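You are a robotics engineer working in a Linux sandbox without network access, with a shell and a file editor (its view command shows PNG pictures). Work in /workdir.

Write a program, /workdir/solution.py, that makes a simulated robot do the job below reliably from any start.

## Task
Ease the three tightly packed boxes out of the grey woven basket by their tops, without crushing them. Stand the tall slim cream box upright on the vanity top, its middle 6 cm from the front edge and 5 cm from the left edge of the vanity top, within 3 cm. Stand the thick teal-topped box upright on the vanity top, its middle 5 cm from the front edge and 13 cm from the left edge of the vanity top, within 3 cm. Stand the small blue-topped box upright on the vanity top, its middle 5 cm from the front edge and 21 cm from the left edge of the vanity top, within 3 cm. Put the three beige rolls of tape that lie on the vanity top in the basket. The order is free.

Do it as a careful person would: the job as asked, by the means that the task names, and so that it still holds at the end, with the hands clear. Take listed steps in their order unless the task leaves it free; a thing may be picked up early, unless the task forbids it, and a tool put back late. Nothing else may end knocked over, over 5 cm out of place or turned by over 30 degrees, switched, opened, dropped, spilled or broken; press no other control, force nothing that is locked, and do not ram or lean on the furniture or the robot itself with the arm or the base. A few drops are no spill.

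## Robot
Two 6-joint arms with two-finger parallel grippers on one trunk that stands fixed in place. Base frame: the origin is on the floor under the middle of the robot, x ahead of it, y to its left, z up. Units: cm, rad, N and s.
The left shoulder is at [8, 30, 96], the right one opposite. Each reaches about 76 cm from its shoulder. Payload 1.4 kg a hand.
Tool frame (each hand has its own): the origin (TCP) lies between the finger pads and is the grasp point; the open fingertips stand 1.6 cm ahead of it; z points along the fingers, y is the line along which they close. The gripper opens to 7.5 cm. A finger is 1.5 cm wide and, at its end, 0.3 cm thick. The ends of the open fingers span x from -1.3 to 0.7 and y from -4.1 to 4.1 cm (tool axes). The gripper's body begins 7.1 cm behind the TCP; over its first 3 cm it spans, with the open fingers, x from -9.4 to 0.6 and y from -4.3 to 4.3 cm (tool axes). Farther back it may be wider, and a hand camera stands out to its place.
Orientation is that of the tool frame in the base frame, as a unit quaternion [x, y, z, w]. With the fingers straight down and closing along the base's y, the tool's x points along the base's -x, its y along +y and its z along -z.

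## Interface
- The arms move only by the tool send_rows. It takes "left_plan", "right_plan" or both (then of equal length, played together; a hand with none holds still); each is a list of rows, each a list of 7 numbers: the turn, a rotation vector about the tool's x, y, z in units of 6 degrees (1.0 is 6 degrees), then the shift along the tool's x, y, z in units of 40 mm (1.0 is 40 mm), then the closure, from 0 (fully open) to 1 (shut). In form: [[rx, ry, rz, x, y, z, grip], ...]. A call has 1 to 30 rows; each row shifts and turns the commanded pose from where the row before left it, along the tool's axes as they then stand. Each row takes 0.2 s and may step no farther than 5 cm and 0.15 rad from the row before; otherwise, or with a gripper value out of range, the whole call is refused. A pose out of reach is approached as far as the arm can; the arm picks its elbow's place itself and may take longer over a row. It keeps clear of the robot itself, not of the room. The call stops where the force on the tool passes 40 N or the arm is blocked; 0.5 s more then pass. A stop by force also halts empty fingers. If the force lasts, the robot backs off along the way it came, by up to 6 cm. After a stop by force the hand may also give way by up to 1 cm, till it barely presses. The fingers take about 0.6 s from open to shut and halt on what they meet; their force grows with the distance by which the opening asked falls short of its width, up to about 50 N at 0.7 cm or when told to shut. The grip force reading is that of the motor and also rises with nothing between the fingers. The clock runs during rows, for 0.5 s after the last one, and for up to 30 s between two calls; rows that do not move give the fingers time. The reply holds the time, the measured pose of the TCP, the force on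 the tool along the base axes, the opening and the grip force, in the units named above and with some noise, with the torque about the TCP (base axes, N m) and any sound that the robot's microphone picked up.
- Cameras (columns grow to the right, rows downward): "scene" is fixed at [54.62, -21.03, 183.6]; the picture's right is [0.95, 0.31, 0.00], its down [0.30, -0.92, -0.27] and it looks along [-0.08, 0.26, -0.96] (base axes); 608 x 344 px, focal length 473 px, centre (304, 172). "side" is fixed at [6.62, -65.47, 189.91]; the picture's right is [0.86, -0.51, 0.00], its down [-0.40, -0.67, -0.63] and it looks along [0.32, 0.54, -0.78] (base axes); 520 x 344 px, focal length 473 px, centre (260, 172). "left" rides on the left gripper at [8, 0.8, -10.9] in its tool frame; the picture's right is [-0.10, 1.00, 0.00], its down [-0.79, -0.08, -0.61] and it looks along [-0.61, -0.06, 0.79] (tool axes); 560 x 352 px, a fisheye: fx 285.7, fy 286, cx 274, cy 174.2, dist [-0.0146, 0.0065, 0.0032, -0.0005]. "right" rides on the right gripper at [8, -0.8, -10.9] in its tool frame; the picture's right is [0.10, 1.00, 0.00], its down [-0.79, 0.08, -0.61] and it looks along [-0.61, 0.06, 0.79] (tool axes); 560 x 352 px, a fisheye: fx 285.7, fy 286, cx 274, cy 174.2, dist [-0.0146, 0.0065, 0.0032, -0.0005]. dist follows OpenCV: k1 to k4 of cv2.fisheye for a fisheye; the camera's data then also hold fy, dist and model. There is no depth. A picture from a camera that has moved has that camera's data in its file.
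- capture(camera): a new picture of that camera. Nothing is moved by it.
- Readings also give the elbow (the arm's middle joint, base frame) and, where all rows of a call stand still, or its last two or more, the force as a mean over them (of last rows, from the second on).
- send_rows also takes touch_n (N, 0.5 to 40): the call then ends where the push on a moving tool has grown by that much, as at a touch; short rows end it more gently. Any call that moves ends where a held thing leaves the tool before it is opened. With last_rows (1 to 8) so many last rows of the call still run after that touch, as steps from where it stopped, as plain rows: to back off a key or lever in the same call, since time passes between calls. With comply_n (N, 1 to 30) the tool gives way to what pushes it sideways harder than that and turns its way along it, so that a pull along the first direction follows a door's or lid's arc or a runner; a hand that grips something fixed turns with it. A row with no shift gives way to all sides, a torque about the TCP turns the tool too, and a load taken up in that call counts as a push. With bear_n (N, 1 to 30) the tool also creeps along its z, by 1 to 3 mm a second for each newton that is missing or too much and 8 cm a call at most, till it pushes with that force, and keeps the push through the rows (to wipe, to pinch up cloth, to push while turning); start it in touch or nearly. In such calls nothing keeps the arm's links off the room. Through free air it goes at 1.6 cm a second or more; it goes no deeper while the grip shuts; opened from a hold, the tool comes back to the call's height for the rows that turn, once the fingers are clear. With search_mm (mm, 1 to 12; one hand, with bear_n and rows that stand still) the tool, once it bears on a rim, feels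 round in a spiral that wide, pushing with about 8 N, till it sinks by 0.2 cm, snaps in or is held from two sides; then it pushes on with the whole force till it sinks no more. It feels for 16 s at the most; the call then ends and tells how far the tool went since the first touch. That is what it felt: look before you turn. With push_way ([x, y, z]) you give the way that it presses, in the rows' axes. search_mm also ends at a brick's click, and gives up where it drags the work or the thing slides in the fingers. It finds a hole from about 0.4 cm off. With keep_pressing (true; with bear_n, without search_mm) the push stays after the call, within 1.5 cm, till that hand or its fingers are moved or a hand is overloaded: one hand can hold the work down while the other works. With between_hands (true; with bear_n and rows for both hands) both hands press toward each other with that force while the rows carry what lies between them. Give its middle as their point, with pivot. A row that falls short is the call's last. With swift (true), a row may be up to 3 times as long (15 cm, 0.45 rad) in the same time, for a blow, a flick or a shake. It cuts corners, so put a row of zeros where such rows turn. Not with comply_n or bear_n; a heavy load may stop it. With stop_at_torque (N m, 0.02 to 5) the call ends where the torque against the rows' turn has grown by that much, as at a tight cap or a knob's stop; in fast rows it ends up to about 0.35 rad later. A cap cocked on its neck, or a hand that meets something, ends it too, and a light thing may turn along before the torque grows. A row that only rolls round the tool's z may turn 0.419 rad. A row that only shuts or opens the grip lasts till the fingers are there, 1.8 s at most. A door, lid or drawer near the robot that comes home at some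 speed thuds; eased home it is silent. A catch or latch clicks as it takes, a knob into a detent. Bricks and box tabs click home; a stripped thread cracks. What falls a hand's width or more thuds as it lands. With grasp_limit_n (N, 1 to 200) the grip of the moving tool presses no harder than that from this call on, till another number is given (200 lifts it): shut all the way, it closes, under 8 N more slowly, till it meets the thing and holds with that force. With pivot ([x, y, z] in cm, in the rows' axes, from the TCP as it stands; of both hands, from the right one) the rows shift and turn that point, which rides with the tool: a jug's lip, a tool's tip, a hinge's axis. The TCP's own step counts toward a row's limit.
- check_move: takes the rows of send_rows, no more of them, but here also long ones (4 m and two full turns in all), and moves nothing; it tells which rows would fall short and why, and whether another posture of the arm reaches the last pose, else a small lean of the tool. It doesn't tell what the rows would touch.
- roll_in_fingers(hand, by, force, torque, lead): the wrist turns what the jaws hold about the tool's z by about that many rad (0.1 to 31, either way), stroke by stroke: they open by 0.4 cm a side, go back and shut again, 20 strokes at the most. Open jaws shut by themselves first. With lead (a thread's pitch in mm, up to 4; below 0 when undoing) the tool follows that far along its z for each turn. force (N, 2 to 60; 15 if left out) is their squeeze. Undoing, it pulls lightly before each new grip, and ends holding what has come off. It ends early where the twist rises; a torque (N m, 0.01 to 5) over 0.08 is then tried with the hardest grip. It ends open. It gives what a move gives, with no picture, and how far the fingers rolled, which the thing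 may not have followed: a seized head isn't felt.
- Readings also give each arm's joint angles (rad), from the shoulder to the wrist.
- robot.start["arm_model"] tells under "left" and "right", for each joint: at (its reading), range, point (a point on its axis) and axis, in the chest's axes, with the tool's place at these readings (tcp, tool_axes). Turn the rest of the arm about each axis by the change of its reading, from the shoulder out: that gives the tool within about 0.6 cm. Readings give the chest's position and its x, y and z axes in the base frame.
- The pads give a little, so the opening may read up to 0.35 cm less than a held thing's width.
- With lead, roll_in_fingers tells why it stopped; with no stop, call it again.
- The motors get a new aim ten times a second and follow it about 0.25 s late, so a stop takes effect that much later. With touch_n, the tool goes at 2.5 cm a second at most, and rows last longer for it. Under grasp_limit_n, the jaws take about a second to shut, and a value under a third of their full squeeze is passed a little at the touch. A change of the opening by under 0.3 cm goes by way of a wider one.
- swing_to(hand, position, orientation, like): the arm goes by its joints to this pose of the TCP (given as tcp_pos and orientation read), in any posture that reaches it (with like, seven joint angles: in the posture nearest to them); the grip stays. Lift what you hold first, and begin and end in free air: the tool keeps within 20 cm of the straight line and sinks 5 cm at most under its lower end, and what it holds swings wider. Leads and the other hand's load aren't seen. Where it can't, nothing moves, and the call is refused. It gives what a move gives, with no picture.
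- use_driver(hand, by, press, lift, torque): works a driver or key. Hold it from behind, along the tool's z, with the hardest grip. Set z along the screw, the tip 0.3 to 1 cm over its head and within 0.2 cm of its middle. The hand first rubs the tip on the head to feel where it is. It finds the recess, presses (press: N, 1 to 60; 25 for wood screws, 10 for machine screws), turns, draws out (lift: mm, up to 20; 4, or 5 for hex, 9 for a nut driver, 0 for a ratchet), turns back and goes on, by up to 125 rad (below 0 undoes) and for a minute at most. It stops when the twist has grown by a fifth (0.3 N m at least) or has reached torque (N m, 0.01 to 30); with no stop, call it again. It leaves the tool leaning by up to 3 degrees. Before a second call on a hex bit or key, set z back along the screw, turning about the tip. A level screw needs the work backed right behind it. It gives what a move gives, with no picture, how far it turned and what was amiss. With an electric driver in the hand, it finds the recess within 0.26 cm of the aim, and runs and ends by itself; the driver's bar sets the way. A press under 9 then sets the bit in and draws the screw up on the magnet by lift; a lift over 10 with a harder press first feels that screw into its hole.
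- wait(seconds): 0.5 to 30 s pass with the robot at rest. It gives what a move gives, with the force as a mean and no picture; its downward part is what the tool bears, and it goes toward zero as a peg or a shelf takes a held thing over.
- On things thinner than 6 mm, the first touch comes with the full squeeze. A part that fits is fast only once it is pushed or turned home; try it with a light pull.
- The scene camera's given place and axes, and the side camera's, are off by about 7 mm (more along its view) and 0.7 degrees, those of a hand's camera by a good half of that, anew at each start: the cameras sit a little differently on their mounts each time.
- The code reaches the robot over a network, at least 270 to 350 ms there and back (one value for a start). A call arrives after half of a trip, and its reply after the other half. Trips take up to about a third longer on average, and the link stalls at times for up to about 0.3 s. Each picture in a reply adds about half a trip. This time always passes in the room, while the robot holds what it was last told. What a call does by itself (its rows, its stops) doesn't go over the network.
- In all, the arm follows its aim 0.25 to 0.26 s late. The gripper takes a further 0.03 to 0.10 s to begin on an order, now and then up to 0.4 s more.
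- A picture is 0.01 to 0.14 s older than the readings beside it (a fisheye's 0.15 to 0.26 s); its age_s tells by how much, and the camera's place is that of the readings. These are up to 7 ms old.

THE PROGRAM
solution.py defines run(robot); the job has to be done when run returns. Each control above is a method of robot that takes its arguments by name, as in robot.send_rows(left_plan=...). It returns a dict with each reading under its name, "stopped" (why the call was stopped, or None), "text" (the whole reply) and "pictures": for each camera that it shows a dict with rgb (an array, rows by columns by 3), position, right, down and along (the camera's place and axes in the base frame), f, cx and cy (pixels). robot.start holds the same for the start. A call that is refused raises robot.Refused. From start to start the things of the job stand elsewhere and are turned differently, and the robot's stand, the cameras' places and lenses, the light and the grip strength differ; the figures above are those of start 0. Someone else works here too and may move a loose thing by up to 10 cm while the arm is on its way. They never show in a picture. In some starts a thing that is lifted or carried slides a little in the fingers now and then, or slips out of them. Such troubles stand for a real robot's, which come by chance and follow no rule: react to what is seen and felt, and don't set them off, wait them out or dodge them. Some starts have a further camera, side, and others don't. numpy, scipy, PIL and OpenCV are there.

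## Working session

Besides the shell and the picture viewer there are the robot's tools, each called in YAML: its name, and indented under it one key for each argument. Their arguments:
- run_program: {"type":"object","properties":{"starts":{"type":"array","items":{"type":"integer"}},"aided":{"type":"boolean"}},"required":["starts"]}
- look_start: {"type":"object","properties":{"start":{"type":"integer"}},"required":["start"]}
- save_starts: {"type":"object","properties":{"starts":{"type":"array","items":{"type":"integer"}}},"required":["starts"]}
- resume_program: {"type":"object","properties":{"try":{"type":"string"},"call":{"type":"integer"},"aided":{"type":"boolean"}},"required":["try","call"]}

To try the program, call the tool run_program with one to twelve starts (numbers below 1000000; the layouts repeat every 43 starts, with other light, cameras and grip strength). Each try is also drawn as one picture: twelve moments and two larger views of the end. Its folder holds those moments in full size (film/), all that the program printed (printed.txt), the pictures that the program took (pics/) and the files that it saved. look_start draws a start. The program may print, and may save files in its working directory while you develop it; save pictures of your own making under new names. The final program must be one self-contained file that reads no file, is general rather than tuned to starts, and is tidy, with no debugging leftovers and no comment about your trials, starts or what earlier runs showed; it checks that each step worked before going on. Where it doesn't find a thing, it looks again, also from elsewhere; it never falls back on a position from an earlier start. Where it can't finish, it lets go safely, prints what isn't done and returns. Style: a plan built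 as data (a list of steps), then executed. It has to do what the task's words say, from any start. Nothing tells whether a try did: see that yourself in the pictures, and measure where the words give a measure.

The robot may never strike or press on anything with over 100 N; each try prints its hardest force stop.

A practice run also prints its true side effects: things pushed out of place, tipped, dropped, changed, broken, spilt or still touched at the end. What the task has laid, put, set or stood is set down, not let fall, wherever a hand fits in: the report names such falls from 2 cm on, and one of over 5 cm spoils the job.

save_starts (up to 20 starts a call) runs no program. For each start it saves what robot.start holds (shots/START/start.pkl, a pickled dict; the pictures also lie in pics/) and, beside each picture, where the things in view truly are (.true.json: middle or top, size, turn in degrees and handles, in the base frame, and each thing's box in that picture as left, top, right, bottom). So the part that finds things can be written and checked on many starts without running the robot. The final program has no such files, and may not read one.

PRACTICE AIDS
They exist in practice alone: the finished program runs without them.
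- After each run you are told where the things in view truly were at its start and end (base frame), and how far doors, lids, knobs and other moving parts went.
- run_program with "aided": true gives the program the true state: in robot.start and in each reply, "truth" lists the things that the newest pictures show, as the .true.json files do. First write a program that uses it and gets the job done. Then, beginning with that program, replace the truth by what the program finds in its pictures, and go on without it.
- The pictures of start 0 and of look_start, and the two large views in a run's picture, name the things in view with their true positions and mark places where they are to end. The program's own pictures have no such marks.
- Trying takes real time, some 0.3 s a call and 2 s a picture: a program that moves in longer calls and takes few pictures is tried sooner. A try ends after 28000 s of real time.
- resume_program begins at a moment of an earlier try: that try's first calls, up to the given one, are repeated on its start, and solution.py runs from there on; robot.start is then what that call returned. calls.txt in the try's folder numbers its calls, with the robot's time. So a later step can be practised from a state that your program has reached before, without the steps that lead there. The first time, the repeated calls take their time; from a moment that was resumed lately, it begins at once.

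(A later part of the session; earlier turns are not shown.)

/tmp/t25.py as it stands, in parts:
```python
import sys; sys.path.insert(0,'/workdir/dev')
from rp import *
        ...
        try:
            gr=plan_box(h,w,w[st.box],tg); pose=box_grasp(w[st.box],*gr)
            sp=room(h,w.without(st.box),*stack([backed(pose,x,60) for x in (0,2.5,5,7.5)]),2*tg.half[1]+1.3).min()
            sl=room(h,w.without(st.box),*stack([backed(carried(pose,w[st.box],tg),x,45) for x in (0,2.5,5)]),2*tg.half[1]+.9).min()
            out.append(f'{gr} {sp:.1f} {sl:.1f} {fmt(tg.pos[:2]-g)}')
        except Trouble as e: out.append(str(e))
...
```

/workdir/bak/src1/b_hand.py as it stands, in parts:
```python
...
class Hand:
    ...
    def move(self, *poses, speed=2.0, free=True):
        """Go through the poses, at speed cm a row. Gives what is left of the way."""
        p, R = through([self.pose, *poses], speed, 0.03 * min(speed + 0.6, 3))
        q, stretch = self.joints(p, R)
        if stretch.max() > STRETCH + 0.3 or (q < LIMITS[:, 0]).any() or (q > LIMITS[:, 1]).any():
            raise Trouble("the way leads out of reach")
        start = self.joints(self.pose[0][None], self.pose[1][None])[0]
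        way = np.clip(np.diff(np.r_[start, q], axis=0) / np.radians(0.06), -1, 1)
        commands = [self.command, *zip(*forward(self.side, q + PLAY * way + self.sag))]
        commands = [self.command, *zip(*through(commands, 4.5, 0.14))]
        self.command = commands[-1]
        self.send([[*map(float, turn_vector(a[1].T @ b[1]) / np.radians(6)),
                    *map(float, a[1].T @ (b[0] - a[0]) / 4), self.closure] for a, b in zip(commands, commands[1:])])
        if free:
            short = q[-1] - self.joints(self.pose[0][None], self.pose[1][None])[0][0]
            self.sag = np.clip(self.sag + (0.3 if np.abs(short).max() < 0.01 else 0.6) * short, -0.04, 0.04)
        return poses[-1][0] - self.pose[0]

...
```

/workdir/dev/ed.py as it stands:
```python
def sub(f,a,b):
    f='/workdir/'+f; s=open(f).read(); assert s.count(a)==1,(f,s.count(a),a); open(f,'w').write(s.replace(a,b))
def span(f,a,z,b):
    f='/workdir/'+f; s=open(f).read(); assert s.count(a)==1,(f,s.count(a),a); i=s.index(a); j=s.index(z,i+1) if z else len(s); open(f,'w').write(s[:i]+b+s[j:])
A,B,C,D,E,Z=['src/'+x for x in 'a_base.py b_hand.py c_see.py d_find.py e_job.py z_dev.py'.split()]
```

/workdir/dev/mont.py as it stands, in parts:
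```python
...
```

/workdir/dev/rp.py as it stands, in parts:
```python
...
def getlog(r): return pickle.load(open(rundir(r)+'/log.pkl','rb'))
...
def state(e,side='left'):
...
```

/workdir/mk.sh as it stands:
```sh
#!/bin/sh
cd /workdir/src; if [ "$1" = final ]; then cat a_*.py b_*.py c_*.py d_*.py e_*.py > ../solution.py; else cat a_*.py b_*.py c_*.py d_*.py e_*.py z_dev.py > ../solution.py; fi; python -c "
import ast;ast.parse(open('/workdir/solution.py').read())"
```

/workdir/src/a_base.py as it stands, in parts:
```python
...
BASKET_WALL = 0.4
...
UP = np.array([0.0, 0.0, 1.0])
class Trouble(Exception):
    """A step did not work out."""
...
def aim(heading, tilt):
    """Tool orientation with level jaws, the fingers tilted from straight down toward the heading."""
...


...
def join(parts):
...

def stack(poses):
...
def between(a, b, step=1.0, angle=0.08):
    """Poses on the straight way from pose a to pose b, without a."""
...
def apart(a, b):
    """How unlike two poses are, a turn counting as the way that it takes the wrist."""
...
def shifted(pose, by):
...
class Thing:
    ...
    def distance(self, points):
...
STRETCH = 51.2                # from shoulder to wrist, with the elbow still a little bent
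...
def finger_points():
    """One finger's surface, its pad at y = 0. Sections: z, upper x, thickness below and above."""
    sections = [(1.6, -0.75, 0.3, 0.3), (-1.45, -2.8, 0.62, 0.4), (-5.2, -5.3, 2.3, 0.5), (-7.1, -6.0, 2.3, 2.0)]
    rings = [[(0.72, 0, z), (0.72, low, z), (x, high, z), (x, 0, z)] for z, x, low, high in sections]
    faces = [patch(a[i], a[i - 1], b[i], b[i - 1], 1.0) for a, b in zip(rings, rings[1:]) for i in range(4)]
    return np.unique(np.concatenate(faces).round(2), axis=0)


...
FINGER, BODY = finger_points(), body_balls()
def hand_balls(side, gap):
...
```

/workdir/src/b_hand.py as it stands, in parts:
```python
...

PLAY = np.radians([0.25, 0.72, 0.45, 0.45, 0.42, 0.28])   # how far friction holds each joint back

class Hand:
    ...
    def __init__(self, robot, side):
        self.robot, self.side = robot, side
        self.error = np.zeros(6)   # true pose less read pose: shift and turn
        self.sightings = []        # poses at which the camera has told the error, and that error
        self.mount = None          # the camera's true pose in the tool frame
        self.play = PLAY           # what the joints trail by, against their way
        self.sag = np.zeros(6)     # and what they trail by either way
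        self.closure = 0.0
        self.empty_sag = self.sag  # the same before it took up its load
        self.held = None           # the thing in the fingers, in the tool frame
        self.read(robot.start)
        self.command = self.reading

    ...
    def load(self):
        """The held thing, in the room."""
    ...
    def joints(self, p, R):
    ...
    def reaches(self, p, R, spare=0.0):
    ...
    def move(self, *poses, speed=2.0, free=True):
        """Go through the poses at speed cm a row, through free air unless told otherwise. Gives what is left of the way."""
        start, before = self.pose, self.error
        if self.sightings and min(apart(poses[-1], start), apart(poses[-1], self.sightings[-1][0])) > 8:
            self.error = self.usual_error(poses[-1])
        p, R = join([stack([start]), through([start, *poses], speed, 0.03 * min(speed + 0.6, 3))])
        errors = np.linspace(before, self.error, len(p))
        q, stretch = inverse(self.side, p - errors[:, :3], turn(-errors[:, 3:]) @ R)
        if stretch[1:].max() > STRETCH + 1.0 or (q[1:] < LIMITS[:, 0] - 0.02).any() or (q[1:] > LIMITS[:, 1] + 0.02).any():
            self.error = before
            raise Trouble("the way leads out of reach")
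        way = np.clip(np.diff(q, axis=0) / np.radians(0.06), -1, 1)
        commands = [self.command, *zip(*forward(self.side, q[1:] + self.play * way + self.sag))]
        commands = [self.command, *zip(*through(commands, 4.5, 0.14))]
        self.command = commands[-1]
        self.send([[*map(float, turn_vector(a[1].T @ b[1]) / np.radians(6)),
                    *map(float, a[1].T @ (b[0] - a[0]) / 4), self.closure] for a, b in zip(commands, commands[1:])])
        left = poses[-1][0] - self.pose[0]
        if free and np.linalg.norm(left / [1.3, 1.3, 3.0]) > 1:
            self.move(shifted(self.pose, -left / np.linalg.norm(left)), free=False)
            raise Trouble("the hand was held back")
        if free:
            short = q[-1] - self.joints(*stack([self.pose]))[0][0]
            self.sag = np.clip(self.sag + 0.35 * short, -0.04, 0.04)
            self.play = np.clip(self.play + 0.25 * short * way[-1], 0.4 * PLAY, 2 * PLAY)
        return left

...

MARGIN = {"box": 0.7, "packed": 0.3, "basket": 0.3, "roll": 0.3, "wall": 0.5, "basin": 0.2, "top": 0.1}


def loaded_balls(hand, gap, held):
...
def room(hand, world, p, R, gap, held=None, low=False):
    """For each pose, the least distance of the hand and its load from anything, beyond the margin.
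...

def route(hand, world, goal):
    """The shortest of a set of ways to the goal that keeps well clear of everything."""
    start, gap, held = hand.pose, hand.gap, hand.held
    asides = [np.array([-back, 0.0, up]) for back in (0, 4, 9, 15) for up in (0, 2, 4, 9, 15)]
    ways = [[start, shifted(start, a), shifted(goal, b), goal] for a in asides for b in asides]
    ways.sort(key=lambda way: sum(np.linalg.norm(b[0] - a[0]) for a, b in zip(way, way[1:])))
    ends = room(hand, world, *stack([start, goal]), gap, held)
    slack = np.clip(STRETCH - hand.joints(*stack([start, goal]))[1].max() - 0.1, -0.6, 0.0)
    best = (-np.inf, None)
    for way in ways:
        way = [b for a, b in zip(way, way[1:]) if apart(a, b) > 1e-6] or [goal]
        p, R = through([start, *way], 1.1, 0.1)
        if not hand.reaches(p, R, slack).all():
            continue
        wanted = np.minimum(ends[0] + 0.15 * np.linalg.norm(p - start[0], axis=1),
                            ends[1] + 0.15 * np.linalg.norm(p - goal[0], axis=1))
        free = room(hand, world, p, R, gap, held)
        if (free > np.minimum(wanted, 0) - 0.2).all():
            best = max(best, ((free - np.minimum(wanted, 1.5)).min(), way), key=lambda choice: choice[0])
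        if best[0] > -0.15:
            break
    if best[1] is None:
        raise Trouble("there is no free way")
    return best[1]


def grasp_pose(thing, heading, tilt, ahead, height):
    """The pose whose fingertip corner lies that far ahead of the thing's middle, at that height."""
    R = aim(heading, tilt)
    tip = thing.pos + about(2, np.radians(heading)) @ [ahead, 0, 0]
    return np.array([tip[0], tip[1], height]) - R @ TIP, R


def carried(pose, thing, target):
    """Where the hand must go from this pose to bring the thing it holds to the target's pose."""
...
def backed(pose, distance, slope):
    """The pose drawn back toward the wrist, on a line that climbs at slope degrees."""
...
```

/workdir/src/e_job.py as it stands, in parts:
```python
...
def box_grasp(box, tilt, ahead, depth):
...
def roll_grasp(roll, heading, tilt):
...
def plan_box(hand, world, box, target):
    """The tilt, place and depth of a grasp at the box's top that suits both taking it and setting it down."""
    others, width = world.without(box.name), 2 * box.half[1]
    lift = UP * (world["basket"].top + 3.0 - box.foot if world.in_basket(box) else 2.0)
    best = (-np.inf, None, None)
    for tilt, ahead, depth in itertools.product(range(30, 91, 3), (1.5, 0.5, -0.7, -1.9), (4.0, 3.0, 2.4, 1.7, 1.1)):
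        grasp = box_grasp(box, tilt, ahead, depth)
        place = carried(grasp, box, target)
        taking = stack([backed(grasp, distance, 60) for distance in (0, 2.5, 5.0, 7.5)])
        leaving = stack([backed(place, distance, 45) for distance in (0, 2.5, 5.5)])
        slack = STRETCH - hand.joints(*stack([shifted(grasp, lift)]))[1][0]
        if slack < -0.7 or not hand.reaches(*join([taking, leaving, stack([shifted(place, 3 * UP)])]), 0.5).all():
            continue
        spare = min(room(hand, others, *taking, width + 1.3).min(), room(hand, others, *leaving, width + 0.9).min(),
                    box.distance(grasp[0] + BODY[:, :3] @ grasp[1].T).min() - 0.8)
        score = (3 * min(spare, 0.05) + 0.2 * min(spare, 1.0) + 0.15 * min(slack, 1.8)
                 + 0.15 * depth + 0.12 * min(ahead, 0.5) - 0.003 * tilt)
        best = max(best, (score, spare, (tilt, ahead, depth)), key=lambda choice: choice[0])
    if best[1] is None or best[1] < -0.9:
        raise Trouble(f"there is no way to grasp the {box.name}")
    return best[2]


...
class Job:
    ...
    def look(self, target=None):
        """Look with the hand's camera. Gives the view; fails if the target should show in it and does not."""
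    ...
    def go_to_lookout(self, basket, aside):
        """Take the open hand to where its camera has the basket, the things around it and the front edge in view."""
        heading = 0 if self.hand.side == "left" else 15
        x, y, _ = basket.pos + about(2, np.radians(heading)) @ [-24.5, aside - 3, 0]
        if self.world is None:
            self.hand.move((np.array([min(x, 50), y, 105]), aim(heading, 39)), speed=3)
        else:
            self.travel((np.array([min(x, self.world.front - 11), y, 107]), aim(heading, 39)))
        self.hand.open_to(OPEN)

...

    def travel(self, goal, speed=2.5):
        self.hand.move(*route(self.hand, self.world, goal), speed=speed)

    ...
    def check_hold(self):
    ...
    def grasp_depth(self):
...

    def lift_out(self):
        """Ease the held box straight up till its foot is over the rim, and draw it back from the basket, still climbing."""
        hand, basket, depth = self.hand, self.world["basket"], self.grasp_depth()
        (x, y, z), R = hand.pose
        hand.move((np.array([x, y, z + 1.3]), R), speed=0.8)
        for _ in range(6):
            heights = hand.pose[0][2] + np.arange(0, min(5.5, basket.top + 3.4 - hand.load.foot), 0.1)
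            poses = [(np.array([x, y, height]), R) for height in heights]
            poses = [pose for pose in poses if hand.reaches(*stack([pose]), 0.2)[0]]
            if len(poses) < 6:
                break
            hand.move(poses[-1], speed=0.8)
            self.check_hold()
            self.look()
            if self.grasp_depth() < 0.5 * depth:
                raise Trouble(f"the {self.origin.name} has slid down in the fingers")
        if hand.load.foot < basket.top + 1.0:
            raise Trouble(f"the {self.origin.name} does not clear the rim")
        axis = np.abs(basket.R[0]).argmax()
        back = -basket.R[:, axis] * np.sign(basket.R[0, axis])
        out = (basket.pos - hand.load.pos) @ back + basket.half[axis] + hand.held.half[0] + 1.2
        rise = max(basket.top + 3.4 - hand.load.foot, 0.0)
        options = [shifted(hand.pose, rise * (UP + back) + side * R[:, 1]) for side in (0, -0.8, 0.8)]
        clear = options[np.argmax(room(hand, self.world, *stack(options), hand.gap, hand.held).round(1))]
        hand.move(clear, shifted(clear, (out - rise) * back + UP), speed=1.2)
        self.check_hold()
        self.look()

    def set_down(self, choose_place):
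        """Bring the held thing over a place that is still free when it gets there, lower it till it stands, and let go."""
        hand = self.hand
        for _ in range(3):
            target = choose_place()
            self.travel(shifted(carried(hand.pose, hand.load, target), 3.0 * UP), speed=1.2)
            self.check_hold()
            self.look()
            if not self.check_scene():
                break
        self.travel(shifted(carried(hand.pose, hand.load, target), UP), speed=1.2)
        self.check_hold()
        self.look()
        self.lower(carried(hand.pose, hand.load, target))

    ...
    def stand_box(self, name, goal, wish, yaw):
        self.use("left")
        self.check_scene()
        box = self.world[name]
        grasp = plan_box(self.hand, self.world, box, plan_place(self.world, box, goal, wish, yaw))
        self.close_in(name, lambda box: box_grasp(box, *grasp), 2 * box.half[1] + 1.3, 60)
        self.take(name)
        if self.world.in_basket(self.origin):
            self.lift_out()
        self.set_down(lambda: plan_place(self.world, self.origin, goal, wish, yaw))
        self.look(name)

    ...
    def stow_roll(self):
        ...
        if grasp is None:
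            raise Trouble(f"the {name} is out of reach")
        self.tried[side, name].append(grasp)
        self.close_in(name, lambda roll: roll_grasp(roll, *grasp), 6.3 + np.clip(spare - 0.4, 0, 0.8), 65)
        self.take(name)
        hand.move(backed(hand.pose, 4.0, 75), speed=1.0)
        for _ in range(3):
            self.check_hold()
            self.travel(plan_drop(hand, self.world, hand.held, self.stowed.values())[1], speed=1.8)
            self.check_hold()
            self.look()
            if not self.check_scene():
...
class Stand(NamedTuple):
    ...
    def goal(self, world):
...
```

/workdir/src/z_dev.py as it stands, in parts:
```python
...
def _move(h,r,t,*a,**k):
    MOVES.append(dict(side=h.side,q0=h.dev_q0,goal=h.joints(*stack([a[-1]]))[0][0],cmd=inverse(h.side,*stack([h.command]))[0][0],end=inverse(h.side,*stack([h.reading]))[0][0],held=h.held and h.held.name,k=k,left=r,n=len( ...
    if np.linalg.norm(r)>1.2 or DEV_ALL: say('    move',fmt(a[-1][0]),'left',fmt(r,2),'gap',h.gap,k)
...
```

View /tmp/m.png

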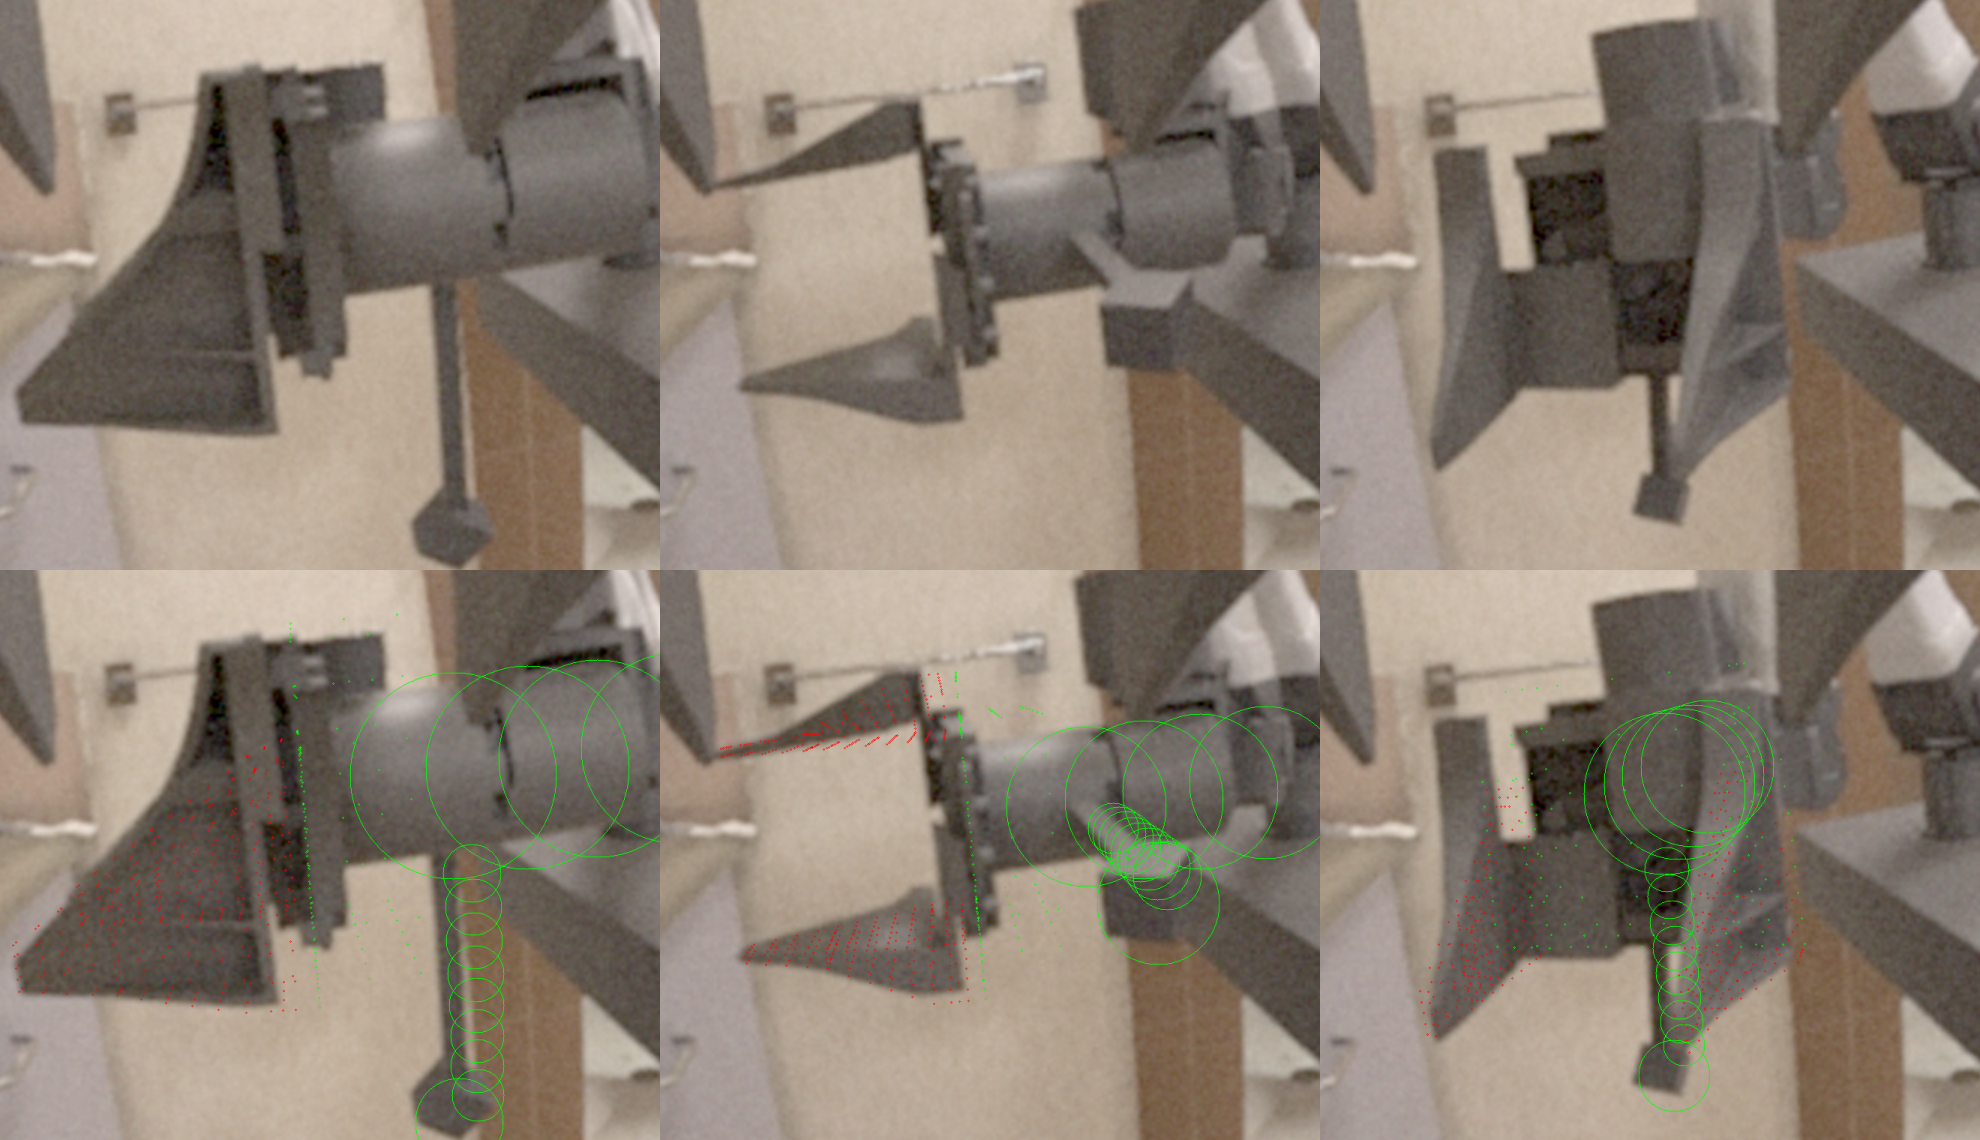

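```bash
cd /workdir && cat > /tmp/e2.py <<'EOF'
import sys; sys.path.insert(0,'/workdir/dev')
from ed import *
sub(A,'[(1.6, -0.75, 0.3, 0.3), (-1.45, -2.8, 0.62, 0.4), (-5.2, -5.3, 2.3, 0.5), (-7.1, -6.0, 2.3, 2.0)]',
      '[(1.6, -0.75, 0.3, 0.3), (-1.45, -3.3, 0.62, 0.45), (-5.2, -8.4, 2.3, 2.0), (-6.6, -9.4, 2.3, 2.3)]')
sub(A,'b[i], b[i - 1], 1.0)','b[i], b[i - 1], 1.3)')
sub(B,'[0.25, 0.72, 0.45, 0.45, 0.42, 0.28]','[0.21, 0.76, 0.47, 0.36, 0.36, 0.27]')
sub(B,'''        self.play = PLAY           # what the joints trail by, against their way
        self.sag = np.zeros(6)     # and what they trail by either way
        self.closure = 0.0
        self.empty_sag = self.sag  # the same before it took up its load
''','''        self.sag = np.zeros(6)     # what the joints trail by, whichever way they go
        self.empty_sag = self.sag  # the same before it took up its load
        self.closure = 0.0
''')
sub(B,'self.play * way','PLAY * way')
sub(B,'''            self.sag = np.clip(self.sag + 0.35 * short, -0.04, 0.04)
            self.play = np.clip(self.play + 0.25 * short * way[-1], 0.4 * PLAY, 2 * PLAY)
''','''            self.sag = np.clip(self.sag + 0.3 * short, -0.03, 0.03)
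''')
sub(B,'''"basin": 0.2, "top": 0.1}
''','''"basin": 0.2, "top": 0.1}
DIP = 2.0   # how far a travelling hand may sink under its way
''')
span(B,'def route(','def grasp_pose(','''def route(hand, world, goal):
    """The shortest of a set of ways to the goal that keeps well clear of everything, most of all of what is below."""
    start, gap, held = hand.pose, hand.gap, hand.held
    ends = room(hand, world, *stack([start, goal]), gap, held)
    slack = np.clip(STRETCH - hand.joints(*stack([start, goal]))[1].max() - 0.1, -0.6, 0.0)

    def merit(a, b):
        """Zero for a straight leg with all the room that is wanted, less for a tighter one."""
        p, R = between(a, b, 1.1, 0.1)
        if not hand.reaches(p, R, slack).all():
            return -np.inf
        far = np.linalg.norm(p[:, None] - [start[0], goal[0]], axis=2)
        wanted = (ends + 0.15 * far).min(1).clip(None, 1.5)
        free = room(hand, world, p, R, gap, held)
        if (free < np.minimum(wanted, 0) - 0.2).any():
            return -np.inf
        dipped = p - np.clip(0.7 * far.min(1, keepdims=True) - 0.5, 0, DIP) * UP
        return min(0.0, (np.minimum(free, room(hand, world, dipped, R, gap, held)) - wanted).min())

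    asides = [np.array([-back, 0.0, up]) for back in (0, 2, 4.5, 9, 15) for up in (0, 2, 4.5, 9, 15)]
    outs, ins = ([(merit(end, shifted(end, aside)), shifted(end, aside)) for aside in asides] for end in (start, goal))
    ways = [(min(first, last), [start, a, b, goal]) for (first, a), (last, b) in itertools.product(outs, ins)]
    ways.sort(key=lambda entry: sum(np.linalg.norm(b[0] - a[0]) for a, b in zip(entry[1], entry[1][1:])))
    best, way = -np.inf, None
    for bound, poses in ways:
        if min(bound, 0.0) > best + 0.15 and (found := min(bound, merit(*poses[1:3]))) > best + 0.15:
            best, way = found, poses
    if way is None:
        raise Trouble("there is no free way")
    return [b for a, b in zip(way, way[1:]) if apart(a, b) > 1e-6] or [goal]


'''.replace('min(bound, 0.0) >','bound >'))
# plan_box with slope
sub(E,'''    """The tilt, place and depth of a grasp at the box's top that suits both taking it and setting it down."""''',
'''    """The tilt, place and depth of a grasp at the box's top that suits both taking it and setting it down, and the slope to it."""''')
span(E,'    for tilt, ahead, depth in itertools.product(range(30, 91, 3)','    if best[1] is None or','''    for tilt, ahead, depth, slope in itertools.product(range(45, 91, 3), (1.5, 0.5, -0.7, -1.9), (4.0, 3.0, 2.0, 1.1), (42, 62)):
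        grasp = box_grasp(box, tilt, ahead, depth)
        place = carried(grasp, box, target)
        taking = stack([backed(grasp, distance, slope) for distance in (0, 2.5, 5.0, 7.5)])
        leaving = stack([backed(place, distance, 45) for distance in (0, 2.5, 5.5)])
        slack = STRETCH - hand.joints(*stack([shifted(grasp, lift)]))[1][0]
        if slack < -0.7 or not hand.reaches(*join([taking, leaving, stack([shifted(place, 3 * UP)])]), 0.5).all():
            continue
        spare = min(room(hand, others, *taking, width + 1.3).min(), room(hand, others, *leaving, width + 0.9).min(),
                    box.distance(grasp[0] + BODY[:, :3] @ grasp[1].T).min() - 0.8)
        score = (3 * min(spare, 0.0) + 0.4 * min(spare, 0.7) + 0.15 * min(slack, 0.8) + 0.08 * min(slack, 2.5)
                 + 0.15 * depth + 0.12 * min(ahead, 0.5) - 0.003 * tilt - 0.002 * slope)
        best = max(best, (score, spare, ((tilt, ahead, depth), slope)), key=lambda choice: choice[0])
''')
sub(E,'grasp = plan_box(self.hand','grasp, slope = plan_box(self.hand')
sub(E,'2 * box.half[1] + 1.3, 60)','2 * box.half[1] + 1.3, slope)')
span(E,'    def lift_out(','    def set_down(','''    def lift_out(self):
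        """Ease the held box up, nearer too where the arm is short, till its foot is well over the rim. Then draw it back."""
        hand, basket, depth = self.hand, self.world["basket"], self.grasp_depth()
        axis = np.abs(basket.R[0]).argmax()
        back = -basket.R[:, axis] * np.sign(basket.R[0, axis])
        p, R = hand.pose
        hand.move((p + 1.3 * UP, R), speed=0.8)
        for _ in range(7):
            load, p[2] = hand.load, hand.pose[0][2]
            to_front = (basket.pos - load.pos) @ back + basket.half[axis] - load.half[0]
            rise = min(5.5, basket.top + 4.4 - load.foot)
            give = 3.0 if load.foot > basket.top + 0.5 else max(to_front - BASKET_WALL - 0.6, 0.0)
            spots = [p + up * UP + way * back for up in np.arange(rise, 0.6, -0.2) for way in np.arange(0, give + 0.1, 0.25)]
            spot = next((spot for spot in spots if hand.reaches(*stack([(spot, R)]), 0.2)[0]), None)
            if spot is None or rise < 1.0:
                break
            p = spot
            hand.move((p, R), speed=0.8)
            self.check_hold()
            self.look()
            if self.grasp_depth() < 0.5 * depth:
                raise Trouble(f"the {load.name} has slid down in the fingers")
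        if hand.load.foot < basket.top + 2.5:
            raise Trouble(f"the {load.name} does not clear the rim")
        options = [shifted(hand.pose, back + 0.3 * UP + side * R[:, 1]) for side in (0, -0.8, 0.8)]
        clear = options[np.argmax(room(hand, self.world, *stack(options), hand.gap, hand.held).round(1))]
        hand.move(clear, shifted(clear, (to_front + 2 * load.half[0] + 0.2) * back), speed=1.0)
        self.check_hold()
        self.look()

''')
sub(E,'''        if self.world is None:
            self.hand.move((np.array([min(x, 50), y, 105]), aim(heading, 39)), speed=3)
        else:
            self.travel((np.array([min(x, self.world.front - 11), y, 107]), aim(heading, 39)))
''','''        spot = np.array([min(x, 50), y, 105] if self.world is None else [min(x, self.world.front - 11), y, 107])
        poses = [(spot - down * UP, aim(heading, 39 + 3 * down)) for down in range(8)]
        pose = poses[self.hand.reaches(*stack(poses), 1.0).argmax()]
        if self.world is None:
            self.hand.move(pose, speed=3)
        else:
            self.travel(pose)
''')
sub(E,'def travel(self, goal, speed=2.5)','def travel(self, goal, speed=1.6)')
sub(E,"self.stowed.values())[1], speed=1.8)","self.stowed.values())[1])")
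sub(Z,",play=h.play","")
EOF
python /tmp/e2.py && ./mk.sh && sed -i 's/gr=plan_box(h,w,w\[st.box\],tg)/gr,slope=plan_box(h,w,w[st.box],tg)/; s/backed(pose,x,60)/backed(pose,x,slope)/; s/f.{gr} {sp/f'"'"'{gr} {slope} {sp/; s/ {fmt(tg.pos\[:2\]-g)}//' /tmp/t25.py && time python /tmp/t25.py; cat > /tmp/t30.py <<'EOF'
import sys,time; sys.path.insert(0,'/workdir/dev')
from rp import *
Lg=getlog('025_start108')
h,w=state(Lg[73]); goal=backed(roll_grasp(w['roll 3'],-10,50),7.5,65)
t=time.time(); way=route(h,w,goal); print(h.pose[0],[x[0] for x in way],time.time()-t)
Lg=getlog('025_start101')
for k in (96,106,113):
    h,w=state(Lg[k]); goal=(np.array([46,-5,107.]),aim(15,39)) if k>110 else backed(roll_grasp(w['roll 1'],10,50),7.5,65)
    t=time.time(); way=route(h,w,goal); print(h.pose[0],[x[0] for x in way],time.time()-t)
print(len(hand_balls('left',5)))
EOF
python /tmp/t30.py
```

```text
35 47 20 (75, 0.5, 3.0) 42 0.1 0.3 | (81, 0.5, 4.0) 62 0.3 0.3 | (72, 1.5, 1.1) 42 0.0 0.0
       left h8.7 [0.2 1.1 1.4] right h7.5 [0.4 1.0 1.1]
35 47 20 (78, 0.5, 3.0) 42 0.1 0.4 | (81, 0.5, 4.0) 62 0.3 0.3 | (75, 1.5, 1.1) 42 0.0 0.1
       left h8.8 [0.2 1.1 1.4] right h7.5 [0.4 1.0 1.1]
37 47 25 (72, 0.5, 3.0) 42 0.1 0.2 | (81, 0.5, 4.0) 62 0.5 0.3 | (66, 1.5, 1.1) 42 0.0 0.0
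       left h8.2 [0.5 -0.2 1.1] right h7.5 [0.5 0.4 0.8]
37 47 25 (75, 0.5, 3.0) 42 0.1 0.3 | (81, 0.5, 4.0) 62 0.5 0.3 | (69, 1.5, 1.1) 42 0.0 0.0
       left h8.3 [0.5 -0.2 1.1] right h7.8 [0.5 0.4 0.8]
11 47 30 (69, 0.5, 3.0) 42 0.1 0.1 | (87, 0.5, 4.0) 42 1.0 0.5 | (60, 0.5, 1.1) 42 0.0 0.1
       left h7.0 [0.3 1.0 1.5] right h7.8 [0.3 1.5 1.1]
11 47 30 (72, 0.5, 3.0) 42 0.1 0.2 | (87, 0.5, 4.0) 42 1.0 0.5 | (63, 0.5, 1.1) 42 0.0 0.0
       left h7.2 [0.3 1.0 1.5] right h8.1 [0.3 1.5 1.1]
24 52 15 (90, 0.5, 3.0) 42 0.1 0.5 | (87, 0.5, 4.0) 62 0.6 0.5 | (87, 0.5, 1.1) 42 0.0 0.9
       left h14.5 [0.3 1.3 1.3] right h7.5 [0.4 1.1 1.1]
24 52 15 (90, -0.7, 2.0) 42 1.1 1.0 | (87, 0.5, 4.0) 62 0.6 0.5 | (87, -0.7, 1.1) 42 0.0 1.4
       left h14.7 [0.3 1.3 1.3] right h7.8 [0.4 1.1 1.1]
28 52 20 (84, 0.5, 3.0) 42 0.1 0.5 | (78, 0.5, 4.0) 62 0.1 0.1 | (81, 1.5, 1.1) 62 0.0 0.3
       left h9.4 [0.0 1.2 1.3] right h8.0 [0.3 1.3 1.1]
28 52 20 (90, 0.5, 2.0) 42 1.1 0.5 | (78, 0.5, 4.0) 62 0.1 0.1 | (81, 1.5, 1.1) 62 0.0 0.3
       left h9.4 [0.0 1.2 1.3] right h8.2 [0.3 1.3 1.1]
5 52 25 (84, 0.5, 2.0) 42 1.1 0.5 | (87, 0.5, 4.0) 42 1.3 0.5 | (78, 0.5, 1.1) 42 0.0 0.7
       left h8.4 [-0.4 1.0 1.5] right h8.2 [-0.4 1.5 1.1]
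5 52 25 (87, 0.5, 3.0) 42 0.1 0.5 | (87, 0.5, 4.0) 42 1.3 0.5 | (81, 0.5, 1.1) 42 0.0 0.8
       left h8.8 [-0.4 1.0 1.2] right h8.4 [-0.4 1.5 1.1]
23 52 30 (75, 0.5, 3.0) 42 0.1 0.3 | (81, 0.5, 4.0) 62 0.5 0.3 | (69, 0.5, 1.1) 42 0.0 0.3
       left h8.3 [0.5 1.0 1.0] right h9.1 [0.5 1.0 1.0]
23 52 30 (78, 0.5, 3.0) 42 0.1 0.4 | (81, 0.5, 4.0) 62 0.5 0.3 | (72, 0.5, 1.1) 42 0.0 0.4
       left h8.6 [0.5 1.0 1.0] right h9.2 [0.5 1.0 1.0]
15 57 20 (90, -0.7, 2.0) 42 1.1 1.0 | (87, 0.5, 4.0) 62 0.5 0.5 | (87, 0.5, 1.1) 42 0.0 0.9
       left h14.7 [-0.2 -0.1 0.2] right h8.7 [0.5 0.4 0.7]
15 57 20 (90, -1.9, 3.0) 42 0.1 1.4 | (90, 0.5, 4.0) 62 0.5 0.5 | (87, -1.9, 1.1) 42 0.0 1.7
       left h14.8 [-0.2 -0.1 0.0] right h9.0 [0.5 0.4 0.7]
6 57 25 (90, 0.5, 3.0) 42 0.1 0.5 | (81, 0.5, 4.0) 62 0.4 0.3 | (87, 0.5, 1.1) 42 0.0 0.9
       left h9.7 [0.1 -0.2 0.6] right h9.4 [0.4 0.4 0.9]
6 57 25 (90, 0.5, 3.0) 42 0.1 0.5 | (84, 0.5, 4.0) 62 0.3 0.5 | (87, 0.5, 1.1) 42 0.0 0.9
       left h9.7 [0.1 -0.2 0.4] right h9.5 [0.4 0.4 0.9]
18 57 30 (87, 0.5, 2.0) 42 1.1 0.5 | (81, 0.5, 4.0) 62 0.3 0.3 | (81, 0.5, 1.1) 42 0.0 0.7
       left h9.1 [0.2 0.8 1.1] right hinf [0.4 0.8 0.5]
18 57 30 (90, 0.5, 3.0) 42 0.1 0.5 | (81, 0.5, 4.0) 62 0.3 0.3 | (84, 0.5, 1.1) 42 0.0 0.8
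       left h9.1 [0.2 0.8 1.1] right hinf [0.4 0.8 0.5]
[63.17  7.96 96.88] [array([ 61.17,   7.96, 101.38]), array([47.17, -9.05, 98.23]), array([47.17, -9.05, 93.73])] 1.3414943218231201
[ 56.14 -14.09  93.52] [array([61.93, -7.25, 93.73])] 0.5327005386352539
[61.62 -7.65 93.86] [array([61.95, -7.26, 93.73])] 0.48723268508911133
[71.95  1.55 97.73] [array([ 46.,  -5., 107.])] 0.7715282440185547
552
real	2m21.276s
user	2m17.830s
sys	0m2.355s
```

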